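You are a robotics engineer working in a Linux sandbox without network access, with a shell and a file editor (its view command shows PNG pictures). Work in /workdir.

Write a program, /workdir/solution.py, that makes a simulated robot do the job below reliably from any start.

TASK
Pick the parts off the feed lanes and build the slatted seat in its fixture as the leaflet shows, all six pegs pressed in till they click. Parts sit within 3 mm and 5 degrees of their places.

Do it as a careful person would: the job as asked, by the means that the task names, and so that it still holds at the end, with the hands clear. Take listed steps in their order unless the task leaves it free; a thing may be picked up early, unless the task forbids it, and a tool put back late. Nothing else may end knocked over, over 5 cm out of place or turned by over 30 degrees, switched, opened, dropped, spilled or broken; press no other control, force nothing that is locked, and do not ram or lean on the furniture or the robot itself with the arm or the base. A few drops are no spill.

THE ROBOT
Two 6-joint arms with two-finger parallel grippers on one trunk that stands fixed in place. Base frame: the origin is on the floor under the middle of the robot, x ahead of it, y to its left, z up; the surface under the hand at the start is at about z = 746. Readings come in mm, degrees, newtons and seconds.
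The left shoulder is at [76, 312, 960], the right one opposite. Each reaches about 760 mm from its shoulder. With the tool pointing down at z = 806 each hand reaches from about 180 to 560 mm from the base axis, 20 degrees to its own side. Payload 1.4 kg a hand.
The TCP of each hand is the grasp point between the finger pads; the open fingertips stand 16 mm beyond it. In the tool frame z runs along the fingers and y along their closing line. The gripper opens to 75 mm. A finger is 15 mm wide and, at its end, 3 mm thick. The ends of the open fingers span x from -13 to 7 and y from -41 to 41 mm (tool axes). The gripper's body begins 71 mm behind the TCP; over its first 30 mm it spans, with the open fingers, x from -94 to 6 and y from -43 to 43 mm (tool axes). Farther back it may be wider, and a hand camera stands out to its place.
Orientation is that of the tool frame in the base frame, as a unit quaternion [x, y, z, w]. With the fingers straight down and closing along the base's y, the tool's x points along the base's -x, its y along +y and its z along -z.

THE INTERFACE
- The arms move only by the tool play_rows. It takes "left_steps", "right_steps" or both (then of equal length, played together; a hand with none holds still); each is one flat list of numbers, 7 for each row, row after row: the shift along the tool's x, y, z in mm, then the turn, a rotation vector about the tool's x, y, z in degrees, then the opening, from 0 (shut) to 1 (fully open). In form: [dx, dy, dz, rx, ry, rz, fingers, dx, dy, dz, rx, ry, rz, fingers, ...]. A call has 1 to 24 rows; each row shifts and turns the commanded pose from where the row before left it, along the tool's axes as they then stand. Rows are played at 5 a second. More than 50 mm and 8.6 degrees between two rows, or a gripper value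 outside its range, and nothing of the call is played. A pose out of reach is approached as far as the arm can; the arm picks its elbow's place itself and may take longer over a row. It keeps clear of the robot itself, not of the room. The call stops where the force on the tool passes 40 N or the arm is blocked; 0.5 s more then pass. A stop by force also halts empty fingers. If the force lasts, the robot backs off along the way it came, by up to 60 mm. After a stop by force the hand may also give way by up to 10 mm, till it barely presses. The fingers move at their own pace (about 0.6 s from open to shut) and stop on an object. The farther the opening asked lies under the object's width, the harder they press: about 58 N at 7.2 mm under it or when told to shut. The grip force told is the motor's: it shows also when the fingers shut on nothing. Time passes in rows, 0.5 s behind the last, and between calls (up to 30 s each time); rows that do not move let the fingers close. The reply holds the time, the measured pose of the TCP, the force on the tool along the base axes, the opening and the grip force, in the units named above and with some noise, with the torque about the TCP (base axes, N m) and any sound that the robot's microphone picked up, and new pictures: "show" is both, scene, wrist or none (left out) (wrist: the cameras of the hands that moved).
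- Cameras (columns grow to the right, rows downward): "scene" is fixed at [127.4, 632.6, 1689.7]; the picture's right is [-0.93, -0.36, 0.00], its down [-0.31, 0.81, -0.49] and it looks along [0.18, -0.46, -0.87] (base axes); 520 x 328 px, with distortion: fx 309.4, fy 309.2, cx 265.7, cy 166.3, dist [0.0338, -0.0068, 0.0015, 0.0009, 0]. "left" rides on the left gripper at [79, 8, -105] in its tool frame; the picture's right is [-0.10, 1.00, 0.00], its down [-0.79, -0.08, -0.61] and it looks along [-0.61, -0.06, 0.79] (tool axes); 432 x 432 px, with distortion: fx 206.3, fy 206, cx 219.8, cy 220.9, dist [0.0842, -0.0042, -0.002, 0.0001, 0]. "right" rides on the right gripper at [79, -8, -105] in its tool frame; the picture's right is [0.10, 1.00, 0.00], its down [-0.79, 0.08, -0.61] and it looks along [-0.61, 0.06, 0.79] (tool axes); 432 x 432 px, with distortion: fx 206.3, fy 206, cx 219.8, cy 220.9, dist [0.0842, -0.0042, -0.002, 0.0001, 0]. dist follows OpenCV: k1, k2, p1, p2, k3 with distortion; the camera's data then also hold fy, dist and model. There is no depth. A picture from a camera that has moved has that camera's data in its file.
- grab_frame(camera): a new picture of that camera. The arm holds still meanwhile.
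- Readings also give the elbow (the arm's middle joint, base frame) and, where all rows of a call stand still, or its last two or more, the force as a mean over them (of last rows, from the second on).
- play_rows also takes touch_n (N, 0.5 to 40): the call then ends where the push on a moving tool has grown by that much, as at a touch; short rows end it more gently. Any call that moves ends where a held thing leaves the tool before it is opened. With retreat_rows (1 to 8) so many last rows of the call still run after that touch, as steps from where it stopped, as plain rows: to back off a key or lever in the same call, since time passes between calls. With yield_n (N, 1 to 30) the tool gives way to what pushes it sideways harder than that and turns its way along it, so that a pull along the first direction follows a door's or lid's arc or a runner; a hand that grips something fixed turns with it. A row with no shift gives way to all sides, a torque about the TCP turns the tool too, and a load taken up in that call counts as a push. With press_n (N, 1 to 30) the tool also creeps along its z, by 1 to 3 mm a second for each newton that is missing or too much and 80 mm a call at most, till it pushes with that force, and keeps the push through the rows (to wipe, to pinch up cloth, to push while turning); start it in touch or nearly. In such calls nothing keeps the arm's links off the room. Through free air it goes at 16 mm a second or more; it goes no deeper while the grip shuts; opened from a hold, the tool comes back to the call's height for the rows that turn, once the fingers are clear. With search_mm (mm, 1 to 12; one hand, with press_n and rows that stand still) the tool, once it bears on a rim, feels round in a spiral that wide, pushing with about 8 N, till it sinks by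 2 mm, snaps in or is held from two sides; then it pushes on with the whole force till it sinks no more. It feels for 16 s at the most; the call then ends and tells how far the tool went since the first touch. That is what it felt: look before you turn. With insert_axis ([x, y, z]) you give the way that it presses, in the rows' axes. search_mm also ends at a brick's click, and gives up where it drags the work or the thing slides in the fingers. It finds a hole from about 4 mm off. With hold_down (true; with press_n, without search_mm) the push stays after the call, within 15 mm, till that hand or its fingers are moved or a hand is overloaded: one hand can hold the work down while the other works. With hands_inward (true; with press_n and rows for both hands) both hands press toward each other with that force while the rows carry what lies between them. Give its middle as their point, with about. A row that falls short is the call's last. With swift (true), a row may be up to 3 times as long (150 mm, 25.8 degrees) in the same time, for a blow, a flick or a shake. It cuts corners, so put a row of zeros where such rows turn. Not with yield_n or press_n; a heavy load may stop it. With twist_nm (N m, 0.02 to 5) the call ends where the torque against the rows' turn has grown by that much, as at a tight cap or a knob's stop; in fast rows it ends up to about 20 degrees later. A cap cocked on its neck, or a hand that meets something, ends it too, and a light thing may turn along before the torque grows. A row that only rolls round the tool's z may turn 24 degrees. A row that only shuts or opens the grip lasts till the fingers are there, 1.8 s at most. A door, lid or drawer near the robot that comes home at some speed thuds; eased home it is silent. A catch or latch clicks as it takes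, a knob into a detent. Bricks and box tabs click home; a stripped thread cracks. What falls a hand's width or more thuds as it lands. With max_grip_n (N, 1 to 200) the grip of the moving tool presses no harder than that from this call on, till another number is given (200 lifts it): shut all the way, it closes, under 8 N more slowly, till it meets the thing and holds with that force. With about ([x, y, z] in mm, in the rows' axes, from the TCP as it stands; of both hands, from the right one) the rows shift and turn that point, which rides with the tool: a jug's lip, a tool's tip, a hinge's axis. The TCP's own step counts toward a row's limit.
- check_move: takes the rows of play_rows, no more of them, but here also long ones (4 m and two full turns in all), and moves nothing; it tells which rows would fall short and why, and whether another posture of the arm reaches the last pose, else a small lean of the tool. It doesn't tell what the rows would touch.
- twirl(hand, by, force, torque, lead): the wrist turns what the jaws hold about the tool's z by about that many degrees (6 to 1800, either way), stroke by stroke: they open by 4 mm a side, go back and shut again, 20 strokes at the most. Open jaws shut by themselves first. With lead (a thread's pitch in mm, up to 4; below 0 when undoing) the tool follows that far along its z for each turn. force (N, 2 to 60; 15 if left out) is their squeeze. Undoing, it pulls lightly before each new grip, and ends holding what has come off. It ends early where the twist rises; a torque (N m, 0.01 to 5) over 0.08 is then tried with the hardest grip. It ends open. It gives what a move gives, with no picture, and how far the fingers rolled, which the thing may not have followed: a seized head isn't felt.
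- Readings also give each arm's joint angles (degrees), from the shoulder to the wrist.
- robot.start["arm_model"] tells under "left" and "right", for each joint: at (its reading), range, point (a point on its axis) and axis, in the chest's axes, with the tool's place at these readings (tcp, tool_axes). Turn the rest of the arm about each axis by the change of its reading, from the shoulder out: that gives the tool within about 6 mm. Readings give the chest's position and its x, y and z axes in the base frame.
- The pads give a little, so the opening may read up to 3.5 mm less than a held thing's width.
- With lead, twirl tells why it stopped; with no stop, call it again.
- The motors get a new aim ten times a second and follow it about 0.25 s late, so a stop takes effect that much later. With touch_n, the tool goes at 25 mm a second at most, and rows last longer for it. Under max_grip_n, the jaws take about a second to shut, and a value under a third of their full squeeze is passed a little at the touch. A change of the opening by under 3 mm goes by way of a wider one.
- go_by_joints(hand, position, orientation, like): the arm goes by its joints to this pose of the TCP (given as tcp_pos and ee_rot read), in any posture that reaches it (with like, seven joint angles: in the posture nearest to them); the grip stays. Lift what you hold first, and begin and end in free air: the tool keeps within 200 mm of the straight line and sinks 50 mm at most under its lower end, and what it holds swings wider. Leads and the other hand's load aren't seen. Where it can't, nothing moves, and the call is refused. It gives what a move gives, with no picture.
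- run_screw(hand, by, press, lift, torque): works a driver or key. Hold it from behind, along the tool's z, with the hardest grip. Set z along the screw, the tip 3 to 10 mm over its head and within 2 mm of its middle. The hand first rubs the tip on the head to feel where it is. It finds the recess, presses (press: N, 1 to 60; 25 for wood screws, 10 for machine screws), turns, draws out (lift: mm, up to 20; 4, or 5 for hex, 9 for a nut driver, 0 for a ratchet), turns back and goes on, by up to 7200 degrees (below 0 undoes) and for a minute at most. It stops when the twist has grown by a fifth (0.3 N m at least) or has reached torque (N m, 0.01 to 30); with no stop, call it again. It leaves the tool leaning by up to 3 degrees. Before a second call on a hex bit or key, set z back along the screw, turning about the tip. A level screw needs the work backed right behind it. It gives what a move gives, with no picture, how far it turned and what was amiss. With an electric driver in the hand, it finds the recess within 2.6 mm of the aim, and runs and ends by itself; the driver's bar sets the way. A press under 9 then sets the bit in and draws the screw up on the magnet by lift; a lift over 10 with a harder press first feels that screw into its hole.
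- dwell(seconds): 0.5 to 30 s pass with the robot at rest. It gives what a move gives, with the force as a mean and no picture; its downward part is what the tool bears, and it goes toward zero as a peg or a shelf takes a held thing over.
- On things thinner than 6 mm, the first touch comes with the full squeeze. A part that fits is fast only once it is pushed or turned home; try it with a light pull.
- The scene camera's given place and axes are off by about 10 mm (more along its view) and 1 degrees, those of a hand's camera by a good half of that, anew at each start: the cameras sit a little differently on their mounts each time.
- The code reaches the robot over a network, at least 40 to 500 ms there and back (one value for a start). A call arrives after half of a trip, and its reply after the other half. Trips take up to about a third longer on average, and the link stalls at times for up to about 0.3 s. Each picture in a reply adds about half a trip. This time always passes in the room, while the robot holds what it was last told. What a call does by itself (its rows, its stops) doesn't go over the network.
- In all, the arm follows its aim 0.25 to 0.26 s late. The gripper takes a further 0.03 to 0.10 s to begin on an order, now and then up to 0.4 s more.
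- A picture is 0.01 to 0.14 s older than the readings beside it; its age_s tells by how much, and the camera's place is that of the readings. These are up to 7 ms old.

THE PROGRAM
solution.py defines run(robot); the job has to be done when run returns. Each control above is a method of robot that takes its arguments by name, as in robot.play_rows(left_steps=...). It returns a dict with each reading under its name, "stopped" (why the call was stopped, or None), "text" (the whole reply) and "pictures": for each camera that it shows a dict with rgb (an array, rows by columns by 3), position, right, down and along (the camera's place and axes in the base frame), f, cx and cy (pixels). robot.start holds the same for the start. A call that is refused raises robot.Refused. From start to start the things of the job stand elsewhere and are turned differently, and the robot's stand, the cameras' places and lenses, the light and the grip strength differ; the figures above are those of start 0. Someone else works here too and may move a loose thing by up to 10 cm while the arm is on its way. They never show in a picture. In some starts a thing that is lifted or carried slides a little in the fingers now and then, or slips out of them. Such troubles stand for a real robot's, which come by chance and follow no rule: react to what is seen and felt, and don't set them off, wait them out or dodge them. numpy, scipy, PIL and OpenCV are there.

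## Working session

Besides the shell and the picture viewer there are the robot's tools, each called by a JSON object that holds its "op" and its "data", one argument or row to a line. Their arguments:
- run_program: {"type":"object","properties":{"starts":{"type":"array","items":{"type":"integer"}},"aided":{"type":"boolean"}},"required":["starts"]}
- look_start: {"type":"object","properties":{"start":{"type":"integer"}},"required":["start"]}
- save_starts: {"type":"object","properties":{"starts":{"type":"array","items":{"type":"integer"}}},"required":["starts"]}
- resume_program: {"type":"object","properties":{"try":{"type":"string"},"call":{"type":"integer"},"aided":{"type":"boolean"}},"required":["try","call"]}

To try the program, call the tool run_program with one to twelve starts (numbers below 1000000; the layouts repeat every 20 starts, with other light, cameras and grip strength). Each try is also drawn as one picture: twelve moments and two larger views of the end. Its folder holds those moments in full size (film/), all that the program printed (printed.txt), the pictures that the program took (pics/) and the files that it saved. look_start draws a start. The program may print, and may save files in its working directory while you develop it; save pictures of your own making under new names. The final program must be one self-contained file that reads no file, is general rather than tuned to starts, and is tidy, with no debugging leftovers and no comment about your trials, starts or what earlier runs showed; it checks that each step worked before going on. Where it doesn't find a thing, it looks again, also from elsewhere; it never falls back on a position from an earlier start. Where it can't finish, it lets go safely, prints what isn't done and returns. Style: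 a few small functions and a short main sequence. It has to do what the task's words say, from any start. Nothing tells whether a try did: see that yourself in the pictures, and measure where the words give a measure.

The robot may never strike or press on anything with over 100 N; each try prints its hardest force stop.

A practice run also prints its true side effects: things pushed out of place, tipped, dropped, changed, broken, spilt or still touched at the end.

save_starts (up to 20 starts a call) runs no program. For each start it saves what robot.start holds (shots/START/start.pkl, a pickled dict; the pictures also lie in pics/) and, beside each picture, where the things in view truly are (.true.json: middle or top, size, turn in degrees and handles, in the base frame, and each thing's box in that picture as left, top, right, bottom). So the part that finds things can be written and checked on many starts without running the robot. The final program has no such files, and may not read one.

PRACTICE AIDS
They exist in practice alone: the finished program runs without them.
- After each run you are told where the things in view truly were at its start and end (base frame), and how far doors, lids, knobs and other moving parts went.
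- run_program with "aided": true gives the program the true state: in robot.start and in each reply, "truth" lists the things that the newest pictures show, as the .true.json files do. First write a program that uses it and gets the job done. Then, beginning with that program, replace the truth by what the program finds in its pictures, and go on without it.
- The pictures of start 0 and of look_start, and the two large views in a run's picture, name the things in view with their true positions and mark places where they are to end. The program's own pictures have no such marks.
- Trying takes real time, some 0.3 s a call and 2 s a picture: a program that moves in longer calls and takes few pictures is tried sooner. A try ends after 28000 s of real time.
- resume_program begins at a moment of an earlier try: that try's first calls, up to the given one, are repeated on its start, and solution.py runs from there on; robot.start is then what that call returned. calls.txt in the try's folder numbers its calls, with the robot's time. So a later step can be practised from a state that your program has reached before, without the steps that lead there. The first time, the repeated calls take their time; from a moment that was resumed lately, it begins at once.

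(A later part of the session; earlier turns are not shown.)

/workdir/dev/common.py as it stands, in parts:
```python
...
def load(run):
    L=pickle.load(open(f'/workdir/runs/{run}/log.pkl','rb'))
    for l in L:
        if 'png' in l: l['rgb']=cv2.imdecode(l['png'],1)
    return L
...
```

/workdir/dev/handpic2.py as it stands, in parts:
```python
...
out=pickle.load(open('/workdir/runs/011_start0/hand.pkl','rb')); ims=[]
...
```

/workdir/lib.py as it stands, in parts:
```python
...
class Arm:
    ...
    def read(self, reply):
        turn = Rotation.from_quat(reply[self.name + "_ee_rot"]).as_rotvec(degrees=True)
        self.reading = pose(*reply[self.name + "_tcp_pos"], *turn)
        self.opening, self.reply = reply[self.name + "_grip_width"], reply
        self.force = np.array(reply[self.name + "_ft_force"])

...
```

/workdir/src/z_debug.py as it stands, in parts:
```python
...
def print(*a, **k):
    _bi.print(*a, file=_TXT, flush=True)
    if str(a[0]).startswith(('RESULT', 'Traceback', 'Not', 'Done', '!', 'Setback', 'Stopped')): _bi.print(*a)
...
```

```bash
cd /workdir; cat > dev/att.py <<'E'
import sys,re,glob
import numpy as np
run=sys.argv[1]
for d in sorted(glob.glob(f'/workdir/runs/{run}_start*')):
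    L=open(d+'/trace.txt').read().split('\n')
    cur=None; kind=None; out=[]; note=''
    for l in L:
        if l.startswith('== checkpoint'): kind=l.split(' ',3)[3]; call=l.split()[2]
        if l.startswith('plan') and kind!='peg': plan=l
        if 'meet the robot' in l: note+='B'
        if l.startswith('hover') and kind not in('peg','over hole','setback'): cur=[l]; note=''
        elif cur and l.startswith(('down','slid','wiggled')): cur.append(l)
        elif cur and l.startswith('relaxed'):
            cur.append(l)
            v=[np.array(re.findall(r'\[([^\]]*)\]',c)[0].split(),float) for c in cur]
            st=np.array(re.findall(r'\[([^\]]*)\]',cur[0])[1].split(),float)
            f=lambda a:'(%5.1f %5.1f %4.1f)'%tuple(a[:3])
            out.append(f'{d[-2:]} c{call:>4} {kind[:5]} st{st[0]:+.0f},{st[1]:+.0f} '+' '.join(f(a) for a in v[1:])+' r%4.1f %4.1f %4.1f '%tuple(v[-1][3:])+('OK' if v[-1][2]<2.2 else 'XX')+' '+note)
            cur=None
        elif l.startswith('! retry'): out[-1]+=' '+l[l.index('['):]
        elif l.startswith('placed'): out.append('      '+l[:90])
    print('\n'.join(out))
E
python3 dev/att.py 028 | grep -v placed | grep "pale"
```

```text
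40 c  44 pale  st-3,-4 ( -1.4  -3.8  8.2) ( -1.2  -2.4  7.7) ( -1.2  -2.4  7.7) (  9.6  -6.7  9.0) (  9.1  -6.2  8.6) (  7.5  -7.8  9.8) r 1.3 -1.4 -0.9 XX B [-116.    0.]
40 c  44 pale  st+3,-4 (  2.6  -3.0  8.5) (  4.5   1.5  7.0) (  4.5   1.5  7.0) ( -2.2   0.6  8.5) (  1.6   1.3 -2.2) (  0.1   0.1  5.5) r 2.8  2.1  0.3 XX B [-116.    0.]
40 c  44 pale  st-3,-4 ( -2.9  -3.2  8.9) ( -3.6   2.5  9.0) ( -4.0   2.2  4.5) (  2.0   1.2  4.2) (  1.0  -0.4 -0.9) ( -0.5  -0.1 -0.1) r 0.0 -0.1  0.1 OK 
40 c 117 pale  st-3,-4 (  1.1  -4.2  5.9) (  1.9  -4.3  4.3) (  1.3  -3.7  4.1) (  0.9   0.8  3.3) (  0.8   0.2 -1.6) ( -0.5  -0.0  0.1) r-1.5  0.1 -0.0 OK 
40 c 154 pale  st+3,-4 (  6.9   0.3  6.5) (  7.8   1.4  4.7) (  7.3   1.9  4.2) (  4.4   1.6  5.6) (  4.6   1.1  4.4) (  5.2  -0.4  4.8) r-0.8 -0.8 -0.5 XX  [116.   0.]
40 c 154 pale  st-3,-4 ( -2.5  -4.1  8.2) ( -2.7   1.6  2.2) ( -1.8   0.7  2.3) (  1.4  -0.8  0.8) ( -1.0   0.6 -2.0) (  0.1  -0.1 -1.2) r-0.3  1.3 -0.2 OK 
44 c  66 pale  st-3,-4 ( -0.6  -3.9  8.4) ( -0.6  -3.8  8.5) ( -0.6  -3.8  8.5) (  2.8  -4.1  7.2) (  2.8  -4.1  7.1) (  0.3  -6.0  7.7) r 1.8  0.3 -0.1 XX BBBB [-116.    0.]
44 c  66 pale  st+3,-4 (  2.8  -3.2  8.2) (  3.7  -1.3  8.4) (  3.7  -1.3  8.4) ( -6.9   0.4  5.3) ( -6.7   0.7  4.9) ( -8.1  -0.6  4.7) r 2.5  1.6  0.1 XX BBBB [-116.    0.]
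44 c  66 pale  st-3,-4 ( -2.1  -4.7  8.9) (  0.1  -0.4  9.3) (  0.1  -0.4  9.3) (  3.0   1.4  3.0) (  2.7   1.4  2.3) (  0.2  -0.0  2.3) r 3.2  1.4 -0.0 XX BBBB [-116.    0.]
44 c  66 pale  st+3,-4 (  3.3  -4.6  8.8) (  5.5   0.3  9.1) (  5.1   0.6  4.6) (  0.1  -0.8  5.2) (  0.6  -0.9  1.6) ( -0.5  -1.6  3.4) r 1.1 -0.9 -0.5 XX  [-116.    0.]
44 c 226 pale  st-3,-4 ( -3.6  -5.5 19.2) ( -1.4  -5.2 23.6) ( -1.4  -5.2 23.6) ( -1.1  -4.8 22.6) ( -1.0  -4.8 22.6) ( -3.4  -7.7 24.7) r 2.5  0.5  0.1 XX BBBB [-116.    0.]
44 c 226 pale  st+3,-4 (  5.0  -7.0 23.8) (  5.0  -7.0 23.8) (  5.0  -7.0 23.8) (  2.6  -7.5 23.4) (  2.3  -7.4 23.2) (  1.3  -7.8 23.4) r 2.9  0.3 -0.1 XX BBBBB [-116.    0.]
44 c 226 pale  st-3,-4 ( -4.2  -5.7 21.5) ( -4.0  -5.3 21.7) ( -3.9  -5.4 21.7) ( -2.5  -5.2 21.8) ( -2.8  -5.0 20.7) ( -2.9  -5.7 22.3) r 4.0  0.6 -0.2 XX BBBBB [-116.    0.]
44 c 226 pale  st+3,-4 (  3.8  -4.8 19.8) (  4.8  -3.9 22.6) (  4.5  -3.6 22.1) (  1.9  -3.8 20.1) (  2.0  -3.7 19.3) (  0.3  -4.6 19.5) r 3.0  0.7  0.1 XX BBBB [-116.    0.]
47 c  44 pale  st-3,-4 ( -1.1  -5.1  9.8) ( -1.5   0.4 10.4) (  2.3   0.2  9.0) ( 13.2  -3.1  9.4) ( 11.3  -4.2  8.4) ( 12.0  -5.1  9.9) r-1.3 -0.7 -0.3 XX  [-116.    0.]
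47 c  44 pale  st+3,-4 (  5.0  -4.9  9.6) (  5.9   0.9  9.8) (  5.5   0.6  5.4) ( -1.0   0.1  5.6) (  0.4   1.0 -1.3) ( -0.1  -0.5  0.1) r 0.6  0.0 -0.0 OK 
47 c 109 pale  st+3,-4 (  3.7  -3.6  8.6) (  6.8   1.1  5.8) (  5.8   1.1  4.6) ( -1.9   0.9  3.8) (  1.9   0.1 -1.2) (  0.4   0.2 -0.6) r-0.1 -0.1 -0.1 OK 
47 c 152 pale  st+3,+4 (  3.5   5.4  9.4) ( -0.9   7.4  9.4) (  1.3   6.6  8.7) (  1.4   3.2  8.1) (  0.5   0.6  0.5) (  0.3   0.6  0.8) r-0.7 -0.5  0.1 OK 
48 c 139 pale  st-3,-4 ( -3.5  -3.7  9.0) ( -3.8   0.6  9.0) ( -3.9  -0.4  5.1) (  1.7  -0.3  3.8) (  1.0  -0.5 -0.5) (  0.4   0.1  0.5) r-0.4  0.0 -0.1 OK 
48 c 172 pale  st-3,-4 (  0.6  -6.0  6.3) (  2.0  -5.4  4.9) (  0.9  -6.0  4.2) (  1.7  -0.8  3.3) (  0.3  -0.4 -1.5) ( -0.2  -0.2 -0.8) r-0.5  0.2 -0.0 OK 
48 c 212 pale  st+3,-4 (  4.7  -3.9  9.5) (  6.8   1.5  5.7) (  6.2   1.2  3.9) (  1.3   0.8  4.4) (  3.4   0.1  2.2) (  3.5  -0.3  4.0) r-1.4 -1.1 -0.3 XX  [116.   0.]
48 c 212 pale  st-3,-4 ( -3.7  -3.8  8.8) ( -4.9   1.3  6.5) ( -3.4   0.3  3.4) (  1.9  -0.6  2.2) ( -0.4   0.2 -2.2) (  0.3  -0.2 -0.6) r 0.3  0.4 -0.0 OK 
51 c  44 pale  st-3,-4 ( -1.5  -4.3  9.4) ( -0.8   1.3  8.1) ( -1.2   1.4  5.0) (  2.5   0.4  3.4) (  1.2   0.1  1.1) (  0.1  -0.1  2.0) r-1.5 -0.0 -0.1 OK 
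51 c  85 pale  st+3,-4 (  6.0  -1.7  8.4) (  6.9   0.6  8.1) (  6.1   0.2  5.0) ( -1.4   0.1  4.2) (  1.4  -0.3 -1.4) (  0.2   0.1 -0.7) r-0.4  0.0  0.1 OK 
51 c 175 pale  st+3,+4 (  5.1   6.2  9.3) ( -0.3  10.2  8.8) (  1.6   9.1  6.8) (  2.7   6.2  7.6) (  2.3   4.8  7.6) (  2.3   8.2  8.5) r 0.0  0.2  0.2 XX  [0. 0.]
51 c 175 pale  st-3,+4 ( -0.6   5.8  8.3) (  2.2   6.0 11.1) (  1.8   5.7  4.5) (  1.1  -0.8  3.2) ( -0.2   1.2 -0.3) (  0.3   0.1  0.3) r-0.6  0.1 -0.2 OK 
52 c  44 pale  st-3,-4 ( -1.7  -4.1 10.2) ( -2.0   0.5  7.6) ( -2.1  -0.2  6.5) (  2.6  -0.9  4.0) (  0.9  -2.5  2.3) (  0.4  -2.0  4.0) r-3.3  0.6 -0.5 XX  [-116.    0.]
52 c  44 pale  st+3,-4 (  5.8  -5.3  8.7) (  7.2   1.5  5.6) (  6.4   2.1  4.5) (  2.0   0.2  5.5) (  2.1   1.4  0.1) ( -0.3   0.3  0.9) r 0.0  0.6  0.1 OK 
52 c 102 pale  st+3,-4 (  3.1  -3.8  9.2) (  5.2   0.0  6.3) (  5.5   0.3  3.3) (  1.5   0.4  4.2) (  4.4   0.2  2.5) (  5.7   0.4  3.9) r-0.3 -1.9  0.1 XX  [116.   0.]
52 c 102 pale  st-3,-4 ( -1.3  -3.7  8.4) ( -2.0   0.3  1.4) ( -1.9  -0.1  1.4) (  1.6  -1.4 -1.1) ( -0.9  -0.5 -1.8) (  0.3   0.1 -0.5) r 0.4 -0.1  0.1 OK 
52 c 161 pale  st+3,+4 (  4.3   4.8 11.3) ( -3.1   5.9 10.1) ( -1.1   6.5  6.7) ( -0.5  -2.4  6.8) ( -1.0   0.5 -0.8) (  0.1   0.5 -0.3) r-0.7  0.2 -0.0 OK 
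53 c 101 pale  st-3,-4 ( -2.9  -4.2  9.2) ( -2.8  -0.1  5.6) ( -2.0  -0.8  4.4) ( -0.2  -1.6  3.6) ( -0.2  -1.4  4.3) ( -0.8  -0.4  5.0) r-1.1  1.6  0.0 XX  [-116.    0.]
53 c 101 pale  st+3,-4 (  3.6  -2.9  9.0) (  7.8   0.4  6.5) (  7.6   0.0  4.1) (  2.3  -2.1  4.1) (  9.4  -1.2  2.4) (  9.6  -0.4  4.2) r 0.2 -1.9 -0.1 XX  [-116.    0.]
53 c 101 pale  st-3,-4 ( -2.3  -5.0  9.6) (  1.7   0.5  7.2) (  1.5   0.5  5.7) ( 12.5  -0.5  2.9) ( 11.1  -1.7  3.2) ( 12.0  -0.6  4.4) r-0.0 -1.9 -0.2 XX  [-116.    0.]
53 c 101 pale  st+3,-4 (  3.8  -3.5  9.6) (  8.2   0.1  7.0) (  7.5   0.2  5.2) (  0.9  -2.3  4.7) (  6.2  -1.5  2.8) (  6.9  -0.6  4.1) r 0.1 -1.8 -0.1 XX  [-116.    0.]
53 c 261 pale  st-3,-4 ( -0.0  -5.9 20.7) (  0.5  -3.0 20.6) (  0.9  -2.8 19.2) (  1.9  -3.0 18.9) ( -0.4  -4.0 18.7) ( -0.4  -3.7 21.4) r-0.3 -0.6 -0.1 XX  [-116.    0.]
53 c 261 pale  st+3,-4 (  6.0  -6.2 20.2) (  6.3  -3.2 20.9) (  6.2  -3.0 20.7) (  4.4  -5.7 22.8) (  3.9  -3.1 18.4) (  5.6  -2.8 21.8) r-0.0 -1.2  0.3 XX  [-116.    0.]
53 c 261 pale  st-3,-4 (  0.4  -6.6 20.6) (  0.3  -3.4 20.9) (  1.6  -4.1 19.5) (  2.2  -4.5 18.9) (  0.1  -5.2 19.0) (  0.4  -4.9 21.8) r-0.2 -0.9  0.1 XX  [-116.    0.]
53 c 261 pale  st+3,-4 (  6.2  -5.9 19.8) (  5.4  -3.4 20.8) (  6.2  -3.5 21.5) (  2.5  -5.4 22.9) (  3.6  -3.0 18.6) (  4.1  -3.2 22.1) r-0.4 -0.8  0.8 XX  [-116.    0.]
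55 c  44 pale  st-3,-4 ( -2.0  -4.1  8.6) ( -0.9  -0.9  8.9) (  0.3  -0.0  7.2) ( 13.2  -1.4  4.5) ( 11.0  -2.3  2.7) ( 12.3  -2.4  4.7) r-0.9 -2.1 -1.0 XX  [-116.    0.]
55 c  44 pale  st+3,-4 (  5.0  -5.0 11.1) (  4.4   2.5  8.6) (  2.2   1.4  5.3) ( -2.4   0.5  6.8) (  0.4   1.0 -0.9) ( -0.0  -0.5 -0.2) r-0.2  0.1 -0.0 OK 
55 c 107 pale  st-3,-4 ( -0.3  -5.9  5.5) (  1.4  -6.7  5.3) (  0.1  -6.5  3.2) (  0.8  -1.7  3.1) ( -0.6  -1.1 -3.0) (  0.2  -0.5 -0.8) r-0.3  0.3 -0.0 OK 
55 c 146 pale  st+3,-4 (  5.1   0.3  7.8) (  5.8   1.9  6.0) (  5.6   1.8  4.6) ( -2.0   1.7  2.9) (  0.8   1.4  0.7) (  0.0   0.2  5.5) r-1.2 -0.1  0.0 XX  [116.   0.]
55 c 146 pale  st-3,-4 ( -2.7  -3.4  8.9) ( -2.6   1.7  2.8) ( -1.2   1.5  2.7) (  2.1   0.2  2.4) ( -1.4   1.9 -2.2) (  0.1   0.3 -0.6) r-0.1  0.1 -0.0 OK 
56 c  44 pale  st-3,-4 ( -2.5  -5.5  8.8) ( -1.6  -3.6  8.9) ( -1.6  -3.5  8.9) (  5.8  -3.3  7.6) (  6.1  -3.3  7.0) (  4.8  -3.9  7.8) r 1.8  0.8 -0.2 XX BBBB [-116.    0.]
56 c  44 pale  st+3,-4 (  6.0  -5.8  9.5) ( 11.4  -0.9  9.4) ( 11.9  -0.3  6.1) (  5.4  -2.0  5.5) (  5.5  -0.9  3.7) (  5.5  -1.2  6.4) r 1.1 -0.8 -0.7 XX  [-116.    0.]
56 c  44 pale  st-3,-4 ( -1.6  -4.0  8.3) ( -0.2   2.0  4.0) ( -0.5   2.0  1.4) (  1.9   1.8 -0.3) (  0.7  -0.2 -1.6) (  0.3   0.0 -0.6) r-0.2  0.5 -0.1 OK 
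56 c 352 pale  st+3,+4 (  3.4   3.9  8.7) ( -1.6   4.4  7.4) ( -0.5   3.4  5.9) (  0.5  -2.6  5.1) (  0.0   0.3 -0.3) (  0.1  -0.1  0.7) r 0.2  0.7 -0.3 OK 
57 c  44 pale  st-3,-4 ( -2.0  -3.8  8.7) ( -0.7  -2.2  8.5) ( -0.7  -2.2  8.5) (  2.0  -1.4  7.7) (  1.6  -1.2  7.2) (  0.9  -3.1  7.4) r 1.0  0.2 -0.3 XX BBB [-116.    0.]
57 c  44 pale  st+3,-4 (  5.8  -4.7  9.4) (  6.7   0.2  7.3) (  4.7   0.4  4.6) ( -1.1  -2.6  4.9) (  0.7  -0.8 -1.1) (  0.5   0.1 -0.8) r 0.7  0.3  0.0 OK 
57 c  99 pale  st-3,-4 (  0.2  -5.7  7.8) (  2.2  -4.6 10.1) (  1.0  -5.7  5.3) (  0.9   0.6  4.8) (  0.4  -0.5 -1.3) (  0.3  -0.6  1.5) r 0.9  0.2 -0.0 OK 
57 c 139 pale  st+3,-4 (  3.1  -3.2 10.3) (  3.5   1.1  6.2) (  3.4   1.3  4.0) ( -1.6   0.2  2.5) (  0.2   0.4  1.2) ( -0.3  -0.3  1.6) r-0.4  0.3 -0.1 OK 
58 c  44 pale  st-3,-4 ( -1.9  -3.7  9.4) ( -1.8   2.1  9.7) ( -2.6   2.2  5.0) (  2.1   2.7  3.0) (  1.1   1.3 -1.4) (  0.2  -0.0 -0.5) r-0.2  0.2 -0.1 OK 
58 c  79 pale  st-3,-4 ( -0.0  -5.2  5.6) (  1.7  -4.7  4.7) (  0.2  -5.9  4.5) (  0.6  -1.7  4.9) ( -0.2  -2.4  3.7) (  0.0  -2.5  4.8) r-0.8  1.6  0.8 XX  [0. 0.]
58 c  79 pale  st+3,-4 (  2.8  -2.9  8.7) ( -0.9  -3.7  8.4) (  1.2  -3.0  6.6) (  1.9   1.2  6.7) (  0.5  -0.2 -0.7) (  0.2  -0.6 -0.4) r-0.0  0.1 -0.0 OK 
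58 c 132 pale  st+3,-4 (  4.3  -1.0  7.2) (  4.4   0.7  5.2) (  4.1   1.1  4.3) ( -1.9  -0.1  2.9) ( -0.1  -0.2 -0.2) ( -0.9  -0.3  0.7) r-1.6  0.6 -0.4 OK 
59 c  45 pale  st-3,-4 ( -1.7  -3.3  9.8) ( -1.6   1.4  7.4) (  0.7   1.1  5.8) (  3.5   0.0  3.7) (  2.0  -1.3  0.5) (  0.2   0.1  0.8) r-1.0 -0.1 -0.0 OK 
59 c  80 pale  st+3,-4 (  4.5  -3.5  9.0) (  6.9   1.3  5.5) (  6.3   1.8  3.8) ( -0.1   1.5  4.4) (  3.6   1.7  2.5) (  4.9   0.0  3.8) r 0.0 -1.8 -0.1 XX  [116.   0.]
59 c  80 pale  st-3,-4 ( -1.5   0.5  8.6) ( -2.3   2.2  8.1) ( -0.4   1.8  7.8) ( 10.7   1.1  8.2) (  8.8   2.4  2.9) ( 12.2  -0.2  4.2) r 0.8 -2.1  0.2 XX  [116.   0.]
59 c  80 pale  st+3,-4 (  3.6  -2.9  9.1) (  5.4   2.4  5.8) (  4.9   2.7  5.3) ( -1.0   2.2  4.6) (  3.0   1.7  2.3) (  4.3   0.0  3.8) r 0.3 -1.8  0.1 XX  [116.   0.]
59 c  80 pale  st-3,-4 ( -1.9  -1.8 10.1) ( -2.3   0.9  9.0) ( -1.6   0.5  5.5) (  3.1  -0.9  5.9) (  1.6  -0.3 -1.6) (  0.5  -0.1  1.2) r 0.1 -0.0  0.1 OK 
59 c 183 pale  st+3,+4 (  3.7   5.0  6.8) ( -1.7   6.4  6.8) (  0.2   6.2  6.3) (  1.4   4.6  6.9) (  0.8   5.6  7.4) (  0.5   6.3  8.9) r-0.6  0.8  0.3 XX  [0. 0.]
```

```bash
cd /workdir; for s in 51 56 47 59; do echo "=== $s"; grep -B14 -A2 "slipped" runs/028_start$s/trace.txt | cut -c1-220; done
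```

```text
=== 51
plan 18.0 left [  0.   0. -90.] [-38.   0.  10.   0. 180.   0.];
ease [0. 3. 8. 9. 0. 0.] 2.975209834856356
    settled 2 [-2.07  1.02 -0.82  0.08 -0.25  0.02]
  look33 left t=236.6 rt=400 cpu=25 c=131 innov [ 0.4 -1.  -0.3 -0.1 -0.1  0.2] cr0.90/97 br0.91/27 pa0.93/144 le1.00/91
ease [0. 4. 8. 9. 0. 0.] 2.4988390716235926
    settled 2 [ 0.75 -0.74  0.93  0.36  0.02  0.15]
  look34 left t=239.0 rt=405 cpu=25 c=134 innov [-0.3  0.9 -0.1 -0.1 -0.1  0.1] cr0.89/70 br0.93/8 pa0.90/97 le1.00/91
ease [0. 4. 8. 9. 0. 0.] 2.4988390716236495
    settled 6 [-0.36  1.71 -0.6  -0.27 -0.22 -0.49]
    settled 9 [ 2.37 -2.81  7.86  0.45  0.01 -0.81]
at grasp [-2.4   2.72 -7.88 -0.45 -0.01  0.81]
  [call 151 t=255.2] stops so far: 1, the hardest at 40 N | stopped in row 1 (left hand): the force on the tool passed its limit at 40 N (the readings are from after the stop); the commanded pose is now the measured one
opening 40.6
  [call 152 t=256.5] stops so far: 1, the hardest at 40 N
Setback: the pale slat slipped out of the fingers.
== checkpoint 152 setback
  [call 153 t=257.8] stops so far: 1, the hardest at 40 N
=== 56
ease [0. 0. 8. 0. 0. 0.] 5.0
    settled 5 [-0.61  1.83 -0.93  0.   -0.08 -0.04]
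  look32 right t=201.5 rt=360 cpu=27 c=121 innov [-2.9  2.   1.4 -0.3 -0.  -0.3] fi0.97/163 st0.72/40 pa1.00/24 cr0.95/77 si0.88/103 pa0.80/172 br0.78/122 pa0.96/123 le0.96/104 pe0.88/17
ease [0. 0. 8. 0. 0. 0.] 5.0
    settled 3 [ 0.82 -1.72  0.28  0.11 -0.04  0.18]
  look33 right t=204.6 rt=364 cpu=28 c=125 innov [-0.4 -1.1 -0.3  0.   0.2 -0.2] fi0.97/116 st0.72/22 pa1.00/12 cr0.85/68 si0.92/78 pa0.91/119 br0.89/101 pa0.96/121 le0.96/104
ease [0. 0. 8. 0. 0. 0.] 5.0
    settled 1 [ 0.58 -0.49 -0.68  0.2   0.15  0.16]
    settled 2 [ 0.52 -1.3  -0.34  0.21 -0.07  0.05]
at grasp [-0.52  1.3   0.34 -0.21  0.07 -0.05]
opening 41.9
  look34 right t=211.4 rt=378 cpu=28 c=132 innov [-1.2  0.3  1.2 -0.1 -0.2 -0.2] fi0.97/160 st0.89/33 pa0.29/7 cr0.92/85 br0.94/56 pa0.95/132 le0.96/104 pa*0.97/75
in hand [ 2.11  0.42  0.35  1.   -0.8  -0.04]
  [call 134 t=214.0] stopped in row 4 (right hand): the held thing left the tool; the commanded pose is now the measured one
Setback: the pale slat slipped out of the fingers.
== checkpoint 134 setback
  look35 right t=223.0 rt=395 cpu=28 c=138 innov [ 0.   0.2 -0.7 -0.   0.   0.3] fi0.74/668 st0.94/135 pa0.94/119
=== 47
ease [0. 2. 8. 3. 0. 0.] 4.602127605654573
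    settled 2 [ 0.66  1.39 -1.79  0.15 -0.21  0.02]
  look84 left t=637.7 rt=1779 cpu=53 c=429 innov [-0.1  0.4  0.  -0.1 -0.  -0. ] st0.00/6 cr1.00/59 le0.96/100
ease [0. 0. 8. 6. 0. 0.] 5.0
    settled 2 [-0.6   1.17 -0.42  0.05 -0.23 -0.25]
  look85 left t=639.8 rt=1782 cpu=53 c=432 innov [-0.5  0.4  0.  -0.1 -0.1 -0. ] cr1.00/49 le0.96/100
ease [0. 0. 8. 6. 0. 0.] 5.0
    settled 2 [ 0.25 -0.19  0.87  0.05 -0.2  -0.3 ]
    settled 2 [-0.01 -0.13 -1.11 -0.16  0.13  0.29]
at grasp [ 0.01  0.12  1.11  0.16 -0.13 -0.29]
opening 31.8
  look86 left t=647.4 rt=1795 cpu=53 c=440 innov [ 0.  0.  0. -0. -0. -0.] le0.96/100 cr*1.00/33
in hand [ 0.07  0.02 -2.69  0.81  0.28  0.52]
  [call 443 t=655.0] stopped in row 3 (left hand): the held thing left the tool; the commanded pose is now the measured one
Setback: the cross rail slipped out of the fingers.
== checkpoint 443 setback
  look87 right t=662.4 rt=1836 cpu=54 c=446 innov [ 0.3  0.7 -1.2 -0.2 -0.1  0. ] fi0.70/231 st0.97/116 pa0.97/73 pa0.90/92 pa0.98/133 br0.88/95 br0.75/123 si0.86/155 si0.81/140 cr0.78/92
=== 59
  look46 left t=391.4 rt=732 cpu=31 c=206 innov [-0.2  0.8  0.2  0.  -0.   0.1] fi0.88/39 st1.00/10 pa0.67/87 pa0.96/105 le0.98/96 pe0.99/70 pe0.89/31 pe1.00/23 pa*0.97/77
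    settled 2 [-0.36 -0.67 -0.19 -0.19  0.01  0.08]
hover [ 2.65  4.18 16.8   6.81 -2.01  0.08] [ 3.   3.5  0.   7.  -2.   0. ]
down [ 3.73  5.01  6.85  7.05 -2.09 -0.08] [-2.1  0.4  4.2]
slid [-1.72  6.43  6.82  7.43 -2.37 -0.14] [ 0.1 -2.5  1.1]
down [ 0.18  6.22  6.28  7.2  -1.32 -0.3 ] [-3.7  2.7  4.9]
slid [ 1.4   4.57  6.88  8.64 -1.44 -0.46] [ 2.1 -0.1  0.7]
wiggled [ 0.76  5.58  7.39  1.28  0.31 -0.35] [ 0.9 -1.1  8.5]
  look47 left t=415.5 rt=778 cpu=31 c=217 innov [ 0.1  0.1 -0.   0.2 -0.  -0. ] fi0.83/41 st0.71/11 pa0.55/83 pa0.98/67 le0.98/96 pe1.00/30 pe0.94/63 pa*0.90/72
relaxed [ 0.54  6.33  8.9  -0.62  0.83  0.33] [ 0.8 -0.9 -0.2]
! retry pale slat [0. 0.]
    settled 2 [-0.21  0.16  2.37 -0.32  0.33 -0.09]
  look48 left t=421.0 rt=791 cpu=32 c=221 innov [ 0.  -0.7 -0.2  0.2  0.  -0.1] fi0.94/93 st1.00/19 pa0.90/128 pa0.98/143 le0.98/96 pe1.00/7 pe0.99/84 pe0.98/79 pe0.36/14 pa*0.98/71
  [call 223 t=424.4] stopped in row 1 (left hand): the held thing left the tool; the commanded pose is now the measured one
Setback: the pale slat slipped out of the fingers.
== checkpoint 223 setback
  look49 right t=433.6 rt=807 cpu=32 c=227 innov [-0.3  0.6 -0.7 -0.2 -0.1  0.2] fi0.58/509 st0.82/112 pa0.97/112 pa0.94/194
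```

```bash
cd /workdir; python3 dev/att.py 028 | grep -v placed | grep -v "pale"
```

```text
40 c 209 brown st-3,-4 ( -1.8  -5.2  6.8) ( 11.2  -7.3  7.4) (  7.5  -6.3  5.7) (  9.0   1.5  5.0) (  5.0  -1.0  1.0) (  4.2  -0.8  2.7) r 0.1 -0.7 -0.2 XX  [-58.   0.]
40 c 209 brown st+3,-4 (  4.0  -4.9  9.6) ( -0.7  -7.0  8.8) (  0.7  -6.0  4.8) (  1.9   0.4  4.4) (  1.1   0.6 -2.1) (  0.2   0.3 -0.8) r 0.8  0.4  0.3 OK 
40 c 268 brown st+3,+4 (  4.3   7.0  9.4) ( -3.0   9.6  9.6) ( -1.8   8.9  6.9) ( -0.7   5.6  7.1) ( -0.8   1.1  1.3) ( -0.1  -0.2  1.3) r-0.4  1.2 -0.6 OK 
40 c 305 side  st-3,-4 ( -3.5  -2.6  7.2) (  2.9  -4.7  5.8) (  1.4  -3.7  2.7) (  0.5   1.9  2.0) (  0.5   0.2  3.9) (  0.5  -1.0  4.9) r 1.1  1.0  0.2 XX  [  0. -90.]
40 c 305 side  st+3,+4 (  4.0   5.3  8.3) ( -1.9   6.0  7.3) ( -0.2   5.1  4.2) (  0.7  -0.7  3.4) (  0.1   0.9 -0.6) (  0.5   0.2  0.4) r 0.4  1.0  0.2 OK 
40 c 363 side  st-3,-4 ( -2.5  -3.9  8.9) (  1.0  -3.3  6.0) (  0.7  -3.7  3.7) (  0.6   1.5  2.0) (  0.5  -1.6  0.6) (  0.1  -1.1  1.0) r-0.1  0.2  0.0 OK 
40 c 396 cross st-3,-4 ( -2.4  -5.0 18.9) ( -5.1   1.2 19.5) ( -4.3  -1.1 12.7) (  0.9  -1.6 13.1) ( -0.1  -2.4  4.6) ( -0.8  -1.9  6.1) r-1.2 -2.2 -0.5 XX  [-116.    0.]
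40 c 396 cross st+3,-4 (  5.1  -4.1 20.1) (  6.5   1.6 19.3) (  6.4  -0.5 13.5) (  1.4  -1.9 13.0) ( -0.1  -1.0  1.6) ( -0.7  -1.1  2.4) r-0.2 -0.4  0.1 XX  [-116.    0.]
40 c 396 cross st-3,-4 ( -0.0  -3.4 11.2) (  1.1  -1.1  9.3) (  0.6  -1.8 10.1) (  2.8   0.4  7.8) (  1.9  -0.5 -0.0) ( -0.4  -0.5  0.3) r-1.8  2.1  0.2 OK B
40 c 476 cross st+3,+4 (  4.1   4.4 18.9) (  4.0  -0.8 18.7) (  5.2  -0.2 12.2) (  1.2   0.1 10.1) ( -0.3   0.3  0.3) ( -0.5   0.6  0.7) r 0.5  0.1  0.1 OK 
47 c 188 brown st-3,-4 ( -0.6  -5.2  7.4) (  1.4  -4.1  8.1) (  0.3  -4.8  4.7) (  0.7   0.8  3.9) ( -0.2  -1.1  3.5) ( -0.0  -1.3  5.0) r-0.7  1.5  0.4 XX  [-58.   0.]
47 c 188 brown st+3,-4 (  3.8  -4.9 10.8) ( -1.7  -6.2  9.4) ( -0.5  -7.2  4.8) (  0.9  -3.5  4.3) (  1.5  -3.9  5.4) (  3.8  -7.1  8.7) r-0.7 -0.1  0.1 XX  [-58.   0.]
47 c 188 brown st-3,-4 ( -0.8  -6.4  7.7) (  0.8  -5.7  8.1) (  0.6  -6.1  3.7) (  1.0  -1.1  3.8) (  0.2   0.8 -2.6) (  0.2  -0.2 -0.8) r 0.1  0.0  0.1 OK 
47 c 266 brown st+3,+4 (  4.3   6.3 10.2) ( -2.2   6.7  8.9) (  0.1   6.1  6.9) ( -1.2  -0.0  5.7) ( -0.8   2.2 -0.3) (  0.1   0.9  1.0) r-0.8  0.2  0.0 OK 
47 c 309 side  st-3,-4 ( -0.3  -1.2  5.9) (  2.4  -2.1  7.8) (  1.5  -1.0  2.9) ( -0.3   4.2  1.7) (  0.2   1.1 -0.9) ( -0.6   0.2  0.9) r 1.6  0.0 -0.1 OK 
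47 c 349 side  st-3,-4 ( -2.7  -3.4  7.6) (  0.8  -3.6  4.9) (  0.9  -2.9  2.4) (  0.7   2.1  0.8) (  0.4  -0.4 -0.9) ( -0.0  -0.0  0.2) r-0.6  0.4  0.1 OK 
47 c 384 cross st-3,-4 ( -2.6  -3.4 16.4) ( -1.4   3.6 15.8) ( -2.4   1.8 11.0) (  2.2   2.5  6.0) (  2.3   2.2 -1.6) (  0.7  -0.3 -1.0) r-0.1  0.2 -0.2 OK 
48 c 267 brown st-3,-4 ( -0.5  -5.4  7.0) (  1.4  -4.4  5.2) (  0.8  -4.5  4.4) (  0.2   1.0  2.2) (  0.6   0.1 -1.4) ( -0.4  -0.3 -0.4) r-0.1 -0.0 -0.0 OK 
48 c 305 brown st+3,+4 (  4.5   4.9  8.7) ( -1.5   6.1  8.9) ( -0.2   5.0  5.5) (  0.7  -1.3  4.3) (  1.4   0.2  1.6) (  0.0  -0.3 -0.2) r 0.6  2.3 -0.5 OK 
48 c 348 side  st-3,-4 (  2.0  -0.5  4.6) (  3.3  -0.5  6.4) (  2.4   0.7  1.4) (  0.4   3.9  2.2) (  0.5   1.4 -0.7) (  0.3   0.1  0.7) r-0.3 -0.8 -0.4 OK 
48 c 388 side  st-3,-4 (  0.0  -5.2  5.0) (  1.2  -3.1  5.0) (  0.1  -3.5  2.6) (  0.3   2.8  2.9) (  0.7  -1.0 -0.3) (  0.3  -0.4  0.9) r-0.2  0.3  0.0 OK 
48 c 424 cross st-3,-4 ( -0.9  -3.9 11.7) ( -0.1   0.5  6.8) ( -0.8  -0.9  4.9) (  1.7   0.1  2.0) (  0.8  -1.9  0.0) (  0.5  -0.9  1.0) r-0.2 -0.5 -0.2 OK 
48 c 461 cross st+3,+4 (  4.3   4.4 18.0) (  5.8  -1.7 16.5) (  7.6  -0.5 11.0) (  2.9   0.5 10.0) (  2.9   0.9  8.2) (  4.2   0.0 10.5) r 0.5 -0.2  0.2 XX  [116.   0.]
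48 c 461 cross st-3,+4 ( -2.6   4.3 16.6) ( -2.1   0.3 16.5) ( -0.8  -0.5  3.9) (  2.2  -0.7  1.5) (  0.6   0.3 -1.3) (  0.2   0.0  0.5) r-0.2  0.2  0.0 OK 
51 c 233 brown st-3,-4 ( -0.2  -5.4  9.7) (  2.4  -4.7  9.4) (  0.2  -5.4  5.5) (  1.1   1.3  5.3) ( -0.0  -0.9  0.5) ( -0.4  -0.1  0.3) r-0.7 -0.2  0.1 OK 
51 c 276 brown st+3,+4 (  3.5   6.0 10.8) ( -3.1   7.8  9.2) ( -0.5   7.2  8.3) (  0.0   2.8  8.6) ( -0.5   1.6  0.8) ( -0.1   0.5  1.0) r-0.7  0.2 -0.2 OK 
51 c 321 side  st-3,-4 ( -1.8  -2.3  7.8) (  1.9  -1.8  9.4) (  0.9  -0.7  2.6) ( -0.5   4.2  1.8) ( -0.6   1.6 -0.5) ( -0.5   0.0  0.7) r 1.0  0.2 -0.2 OK 
51 c 364 side  st-3,-4 ( -2.7  -3.3  7.7) (  1.6  -3.7  7.0) (  1.3  -3.4  2.3) (  0.9   0.3  2.3) (  0.8  -1.1 -0.9) (  0.5  -0.7  0.7) r-0.1  0.2 -0.0 OK 
51 c 401 cross st-3,-4 ( -2.2  -2.3 16.7) ( -1.3   1.8 13.8) ( -2.1   0.0 11.5) (  2.1   0.6  5.3) (  0.9  -0.2 -0.7) (  0.8   0.0  2.1) r-0.4 -1.3 -0.3 OK 
51 c 440 cross st+3,+4 (  2.5   5.3 16.6) (  3.3   1.4 16.6) (  3.9   0.0 11.2) (  0.5   1.4  9.3) (  1.4   1.3  7.7) (  1.6   0.4  8.8) r-0.1  0.2 -0.0 XX  [116.   0.]
51 c 440 cross st-3,+4 ( -1.2   5.1 10.5) ( -0.2   1.1  7.3) ( -1.3   0.3  3.0) (  1.8   0.2  0.6) (  1.3   0.4 -1.1) (  0.4   0.4 -0.4) r 0.1  0.1 -0.0 OK 
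52 c 205 brown st-3,-4 (  1.3  -6.0  6.5) (  3.0  -4.8  5.1) (  1.1  -6.6  5.1) (  1.8  -0.8  4.8) (  1.6   0.0  0.3) (  0.2  -0.1  0.5) r-0.6 -0.2 -0.0 OK 
52 c 243 brown st+3,+4 (  3.3   5.2  9.2) ( -2.9   6.3  8.8) ( -0.7   5.5  7.4) ( -0.2   1.4  7.6) ( -0.7   1.2  2.8) ( -0.1   1.2  3.6) r-1.8  0.0 -0.2 XX  [58.  0.]
52 c 243 brown st-3,+4 ( -2.6   5.0  6.5) (  8.2   6.8  8.1) (  7.7   6.6  1.0) (  7.5  -0.4  0.2) (  3.0   0.0 -3.8) (  4.8  -1.4 -2.8) r 0.8 -1.8  0.3 OK 
55 c 205 brown st-3,-4 ( -0.2  -6.3  7.2) (  2.0  -5.3  6.5) (  0.4  -6.0  4.5) (  1.1  -0.8  4.1) (  0.0   0.1 -2.7) ( -0.4  -0.6 -0.8) r 0.2  0.2 -0.1 OK 
55 c 246 brown st+3,+4 (  3.8   5.3  6.7) ( -0.7   5.7  6.2) (  0.0   5.1  3.6) (  2.0   1.6  3.8) (  1.5   1.2 -1.1) (  1.1  -0.7 -1.3) r 0.5  0.3 -0.3 OK 
55 c 317 side  st-3,-4 ( -0.4  -0.9  5.5) (  2.8  -1.8  7.0) (  2.1  -0.9  3.1) (  0.5   4.4  1.6) (  0.3   1.3 -1.3) ( -0.6   0.5  0.6) r 1.2  0.3  0.0 OK 
55 c 357 side  st-3,-4 ( -3.3  -3.4  7.8) (  1.0  -3.1  6.1) (  0.7  -2.9  2.4) (  0.4   2.4  1.6) (  0.6  -1.1 -0.6) (  0.3  -0.3  0.4) r-0.5  0.4  0.0 OK 
55 c 391 cross st-3,-4 ( -0.9  -3.1 11.4) ( -0.6   2.3  5.5) ( -1.8   0.7  4.7) (  1.7   1.5  2.1) ( -0.1  -0.1 -0.8) (  0.7  -0.6  1.0) r-0.2 -0.4 -0.3 OK 
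55 c 431 cross st+3,+4 (  3.2   5.7 17.0) (  5.4   1.9 17.2) (  8.1  -0.6 11.1) (  1.4   1.1  9.4) (  2.7   1.0  7.8) (  2.4   0.2  8.8) r-0.3 -0.1 -0.1 XX  [116.   0.]
55 c 431 cross st-3,+4 ( -1.1   5.5 19.0) ( -0.0  -7.5 16.6) ( -1.9  -2.9 12.2) (  2.2  -1.6 14.4) (  1.9   1.0  6.4) (  0.3   1.2  9.2) r 0.5 -2.0  0.6 XX  [116.   0.]
55 c 431 cross st+3,+4 (  2.1   3.8 16.7) (  1.7  -5.0 12.8) (  3.5  -5.2 12.0) ( -0.9  -3.6  9.9) (  0.8  -2.4  8.5) ( -0.1  -2.6  9.6) r-0.1 -0.0  0.3 XX  [116.   0.]
55 c 431 cross st-3,+4 ( -2.5   6.1 19.7) ( -2.7  -1.9 19.3) ( -2.0  -1.5 14.2) (  8.8   0.6 16.0) (  7.0   2.5 12.9) (  8.4   1.4 15.0) r 1.0 -2.9  0.7 XX  [116.   0.]
57 c 178 brown st-3,-4 (  0.6  -5.9  5.9) (  1.5  -5.2  5.5) (  0.4  -5.9  4.4) (  0.9   1.1  3.0) ( -0.0  -0.5 -1.6) ( -0.1  -0.5 -0.7) r 0.3  0.2 -0.0 OK 
57 c 216 brown st+3,+4 (  4.3   5.3  8.5) ( -2.1   8.2  8.4) ( -0.4   7.2  6.0) (  0.4  -0.5  4.6) (  0.1   1.1  1.6) (  0.5   1.0  4.5) r 1.6 -0.4  0.6 XX  [58.  0.]
57 c 216 brown st-3,+4 (  0.7   7.8  9.7) (  3.3   7.2 12.3) (  1.9   7.1  6.6) (  1.5   2.0  6.5) (  2.8   2.2  4.0) (  2.1   2.0  6.2) r-1.1 -2.0  0.7 XX  [58.  0.]
57 c 216 brown st+3,+4 (  2.8   4.8  8.9) ( -1.0   6.7  9.4) ( -0.4   6.6  7.1) (  0.8   3.5  7.0) (  0.7   3.8  8.6) (  1.7   5.5  9.2) r 0.8 -0.5 -0.0 XX  [58.  0.]
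57 c 216 brown st-3,+4 ( -1.5   2.8  6.9) (  1.9  -0.1  2.9) (  0.5   1.6  0.5) (  0.8  -0.8  1.8) (  0.1   2.5  2.1) ( -0.2   1.3  3.0) r 0.2 -0.1 -0.0 XX  [58.  0.]
58 c 168 brown st-3,-4 (  0.7  -4.2  7.1) (  1.9  -3.7  5.0) (  1.1  -4.8  4.3) (  0.9  -0.1  4.2) (  0.8  -1.2  3.4) (  0.3  -2.1  5.1) r-0.6  1.5  0.7 XX  [-58.   0.]
58 c 168 brown st+3,-4 (  4.7  -4.7  8.8) ( -1.0  -5.9  8.8) (  1.3  -4.9  6.8) (  1.0  -1.3  6.6) (  1.8  -0.8  2.2) (  1.2  -1.5  3.8) r 0.2 -1.5 -0.5 XX  [-58.   0.]
58 c 168 brown st-3,-4 (  0.5  -5.5  6.7) (  2.0  -4.2  4.3) (  1.2  -5.2  4.2) (  1.3  -0.6  3.9) (  0.8  -1.6  3.5) (  0.3  -2.2  4.9) r-1.0  1.8  0.8 XX  [-58.   0.]
58 c 168 brown st+3,-4 (  3.6  -3.8  8.9) ( -1.0  -4.7  8.2) (  1.1  -3.2  6.7) (  1.8   1.9  5.8) (  0.9   0.3 -1.2) (  0.4  -0.6 -0.1) r-0.3 -0.2 -0.1 OK 
58 c 257 brown st+3,+4 (  4.2   5.0  8.9) ( -1.9   6.2  9.1) ( -0.6   6.5  6.9) ( -0.7   1.1  6.8) ( -0.1  -0.1  0.9) ( -0.1   0.0  1.9) r-0.9  1.0 -0.5 OK 
58 c 291 side  st-3,-4 ( -2.2  -1.7  9.5) (  2.0  -2.7  9.5) (  1.0  -1.6  3.5) ( -0.6   3.7  2.4) ( -0.5   1.6 -0.5) ( -0.8   0.5  0.6) r 1.2  0.5  0.1 OK 
58 c 330 side  st-3,-4 ( -0.2  -5.0  4.5) (  0.5  -4.0  1.5) ( -0.2  -5.0  1.5) (  0.3  -0.1  0.6) ( -0.4  -0.8 -0.9) (  0.3  -0.0  0.1) r 0.4  0.1  0.1 OK 
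58 c 366 cross st-3,-4 ( -3.2  -2.4 15.5) ( -2.9  -1.6 15.5) ( -3.3  -2.1 16.3) (  1.8  -0.5  8.3) (  1.4  -0.7  4.1) (  1.0  -1.3  7.0) r-1.6  1.4  0.4 XX B [-116.    0.]
58 c 366 cross st+3,-4 (  5.1  -4.3 17.7) (  5.3  -2.2 17.6) (  6.1  -1.7 16.6) ( -2.6  -2.6 15.9) (  1.6  -2.8 13.3) (  1.0  -4.8 14.8) r-1.8  1.4  0.0 XX B [-116.    0.]
58 c 366 cross st-3,-4 ( -0.9  -3.1 17.6) (  0.2   0.0 17.5) ( -4.4  -0.7 15.0) ( -0.7   0.7 15.5) (  1.0  -0.8  5.8) (  1.0  -1.7  8.1) r-1.6  0.9  0.6 XX B [-116.    0.]
58 c 366 cross st+3,-4 (  2.7  -3.8 18.5) (  3.1  -1.9 18.5) (  3.1  -1.6 12.6) (  1.1  -4.0 13.9) (  2.0  -3.4 12.2) (  0.4  -5.9 12.3) r-3.0 -1.6 -0.6 XX B [-116.    0.]
58 c 522 cross st+3,+4 (  4.7   4.9 27.1) (  5.8   3.1 27.2) (  5.0   3.9 25.7) (  5.0   3.9 25.7) (  5.0   3.9 25.7) (  5.3   4.8 27.1) r 6.4  0.1 -0.1 XX BBBBB [-116.    0.]
58 c 522 cross st-3,+4 ( -2.7   2.8 25.9) ( -1.8   1.4 26.2) ( -2.5   2.2 26.3) (  1.0   0.2 26.5) ( -1.4   0.5 20.7) ( -0.2   2.6 28.3) r 3.7 -1.1  0.5 XX B [-116.    0.]
58 c 522 cross st+3,+4 (  6.1   4.9 26.9) (  6.5   3.9 27.3) (  6.5   3.9 27.2) (  2.2   3.2 27.3) (  0.1   2.6 22.1) (  3.0   4.2 29.3) r 2.0 -1.4 -0.3 XX BB [-116.    0.]
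58 c 522 cross st-3,+4 (  0.0   5.0 27.1) (  0.0   4.1 27.5) ( -0.8   4.3 26.8) (  0.9   3.3 27.0) ( -3.7   2.7 20.1) ( -1.2   5.9 25.8) r 5.4  0.8  0.1 XX B [-116.    0.]
```

```bash
cd /workdir; for s in 48 51 40 58; do echo "== $s"; grep -A4 "== checkpoint" runs/028_start$s/trace.txt | awk '/checkpoint/{c=$0} /look/{if(c){print c, $3,$4,$5; c=""}}'; grep look runs/028_start$s/trace.txt | tail -1 | cut -c1-70; done | head -90
```

```text
== 48
== checkpoint 66 pale slat t=187.8 rt=276 cpu=35
== checkpoint 139 pale slat t=356.5 rt=498 cpu=63
== checkpoint 172 pale slat t=414.1 rt=596 cpu=66
== checkpoint 212 pale slat t=479.8 rt=720 cpu=70
== checkpoint 267 brown slat t=570.8 rt=866 cpu=74
== checkpoint 305 brown slat t=637.9 rt=983 cpu=78
== checkpoint 348 side rail t=703.9 rt=1082 cpu=82
== checkpoint 388 side rail t=765.5 rt=1221 cpu=86
== checkpoint 424 cross rail t=823.7 rt=1483 cpu=90
== checkpoint 461 cross rail t=888.5 rt=1890 cpu=94
== checkpoint 516 peg t=1001.9 rt=2955 cpu=122
== checkpoint 544 over hole t=1037.5 rt=3149 cpu=125
== checkpoint 569 peg t=1091.2 rt=3460 cpu=144
== checkpoint 602 over hole t=1130.2 rt=3750 cpu=148
== checkpoint 623 peg t=1180.2 rt=3996 cpu=163
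== checkpoint 657 over hole t=1230.4 rt=4373 cpu=166
== checkpoint 711 setback t=1305.0 rt=4732 cpu=172
== checkpoint 753 peg t=1412.6 rt=4986 cpu=201
== checkpoint 784 over hole t=1452.7 rt=5246 cpu=204
== checkpoint 804 peg t=1496.3 rt=5433 cpu=213
== checkpoint 841 over hole t=1542.3 rt=5744 cpu=216
== checkpoint 901 setback t=1623.5 rt=6178 cpu=221
== checkpoint 982 over hole t=1771.4 rt=6609 cpu=248
  look213 right t=1795.6 rt=6786 cpu=250 c=1001 innov [-0.  -0.4 -0.1 
== 51
== checkpoint 44 pale slat t=115.0 rt=187 cpu=18
== checkpoint 85 pale slat t=177.1 rt=293 cpu=21
== checkpoint 127 pale slat t=236.6 rt=400 cpu=25
== checkpoint 152 setback t=262.3 rt=437 cpu=25
== checkpoint 536 over hole t=868.3 rt=3110 cpu=83
== checkpoint 552 over hole t=888.8 rt=3507 cpu=86
== checkpoint 604 over hole t=969.4 rt=3953 cpu=98
== checkpoint 655 over hole t=1045.8 rt=4316 cpu=110
== checkpoint 712 over hole t=1125.4 rt=4740 cpu=122
== checkpoint 775 over hole t=1210.2 rt=5202 cpu=129
== checkpoint 840 over hole t=1289.1 rt=5592 cpu=136
  look156 right t=1318.1 rt=5739 cpu=138 c=866 innov [ 0.1  0.2  0.3  
== 40
== checkpoint 44 pale slat t=112.8 rt=179 cpu=21
== checkpoint 117 pale slat t=223.3 rt=410 cpu=27
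== checkpoint 154 pale slat t=281.4 rt=530 cpu=30
== checkpoint 209 brown slat t=365.9 rt=694 cpu=34
== checkpoint 268 brown slat t=457.6 rt=862 cpu=39
== checkpoint 305 side rail t=514.8 rt=945 cpu=43
== checkpoint 363 side rail t=599.6 rt=1137 cpu=50
== checkpoint 396 cross rail t=650.1 rt=1407 cpu=54
== checkpoint 476 cross rail t=774.5 rt=2430 cpu=63
== checkpoint 518 peg t=851.8 rt=2962 cpu=86
== checkpoint 545 over hole t=887.3 rt=3149 cpu=91
== checkpoint 565 peg t=933.1 rt=3394 cpu=107
== checkpoint 600 over hole t=971.8 rt=3746 cpu=111
== checkpoint 620 peg t=1018.6 rt=3989 cpu=125
== checkpoint 657 over hole t=1072.0 rt=4339 cpu=128
== checkpoint 669 over hole t=1102.0 rt=4675 cpu=131
== checkpoint 682 over hole t=1132.5 rt=5013 cpu=134
== checkpoint 685 setback t=1145.5 rt=5070 cpu=134
== checkpoint 745 peg t=1319.2 rt=5282 cpu=200
== checkpoint 779 over hole t=1366.7 rt=5637 cpu=204
== checkpoint 801 peg t=1415.0 rt=5809 cpu=217
== checkpoint 829 over hole t=1459.5 rt=6304 cpu=220
== checkpoint 845 over hole t=1487.4 rt=6622 cpu=222
== checkpoint 865 peg t=1522.3 rt=6765 cpu=230
== checkpoint 899 over hole t=1559.1 rt=7000 cpu=233
== checkpoint 921 peg t=1593.5 rt=7203 cpu=237
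== checkpoint 953 over hole t=1630.0 rt=7373 cpu=240
  look195 right t=1681.3 rt=7679 cpu=245 c=997 innov [ 0.3  0.6  0.6  
== 58
== checkpoint 44 pale slat t=115.2 rt=180 cpu=19
== checkpoint 79 pale slat t=172.4 rt=297 cpu=22
== checkpoint 132 pale slat t=260.6 rt=488 cpu=26
== checkpoint 168 brown slat t=318.6 rt=581 cpu=29
== checkpoint 257 brown slat t=468.7 rt=872 cpu=37
== checkpoint 291 side rail t=525.5 rt=959 cpu=41
== checkpoint 330 side rail t=586.8 rt=1109 cpu=46
== checkpoint 366 cross rail t=641.4 rt=1381 cpu=50
== checkpoint 456 setback t=788.2 rt=2306 cpu=61
== checkpoint 522 cross rail t=974.2 rt=2553 cpu=104
== checkpoint 625 setback t=1140.6 rt=4108 cpu=119
== checkpoint 691 setback t=1344.7 rt=4311 cpu=179
== checkpoint 757 setback t=1546.9 rt=4503 cpu=239
== checkpoint 823 setback t=1753.9 rt=4723 cpu=303
== checkpoint 889 setback t=1951.8 rt=4919 cpu=358
== checkpoint 955 setback t=2153.0 rt=5136 cpu=416
  look321 left t=2347.9 rt=5348 cpu=474 c=1021 innov [ 0.1 -0.6  0.  -
```

```bash
cd /workdir; ls runs/028_start56 | grep -v "^look" | head -40; python3 - <<'E'
import pickle
L=pickle.load(open('runs/028_start56/log.pkl','rb'))
print(L[40]['truth'][:3])
import numpy as np
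for s in (56,55,47,59,51):
    L=pickle.load(open(f'runs/028_start{s}/log.pkl','rb'))
    seen={}
    print('==',s)
    for e in L:
        for t in e['truth'] or []:
            k=t.get('id',t.get('name'))
    print([k for k in L[40]['truth'][0]])
E
```

```text
calls.txt
film
film.png
log.pkl
pics
printed.txt
solution.py
state0044.pkl
state0113.pkl
state0134.pkl
state0157.pkl
state0164.pkl
state0188.pkl
state0194.pkl
state0218.pkl
state0224.pkl
state0248.pkl
state0254.pkl
state0278.pkl
state0284.pkl
state0352.pkl
state0390.pkl
state0457.pkl
state0523.pkl
state0589.pkl
state0655.pkl
state0721.pkl
state0787.pkl
trace.txt
[{'name': 'pale seat slat', 'centre': [330.0, 528.0, 791.0], 'size': [280.0, 42.0, 18.0], 'yaw': 0.0, 'tilt': 45, 'foot_top_z': [770.0, 812.0]}, {'name': 'brown seat slat', 'centre': [330.0, 393.0, 791.0], 'size': [280.0, 42.0, 18.0], 'yaw': 0.0, 'tilt': 45, 'foot_top_z': [770.0, 812.0]}, {'name': 'pale seat slat', 'centre': [214.0, 50.0, 759.0], 'size': [280.0, 42.0, 18.0], 'yaw': 90.0, 'tilt': 0, 'foot_top_z': [750.0, 768.0]}]
== 56
['name', 'centre', 'size', 'yaw', 'tilt', 'foot_top_z']
== 55
['name', 'centre', 'size', 'yaw', 'tilt', 'foot_top_z']
== 47
['name', 'centre', 'size', 'yaw', 'tilt', 'foot_top_z']
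== 59
['name', 'centre', 'size', 'yaw', 'tilt', 'foot_top_z']
== 51
['name', 'centre', 'size', 'yaw', 'tilt', 'foot_top_z']
```

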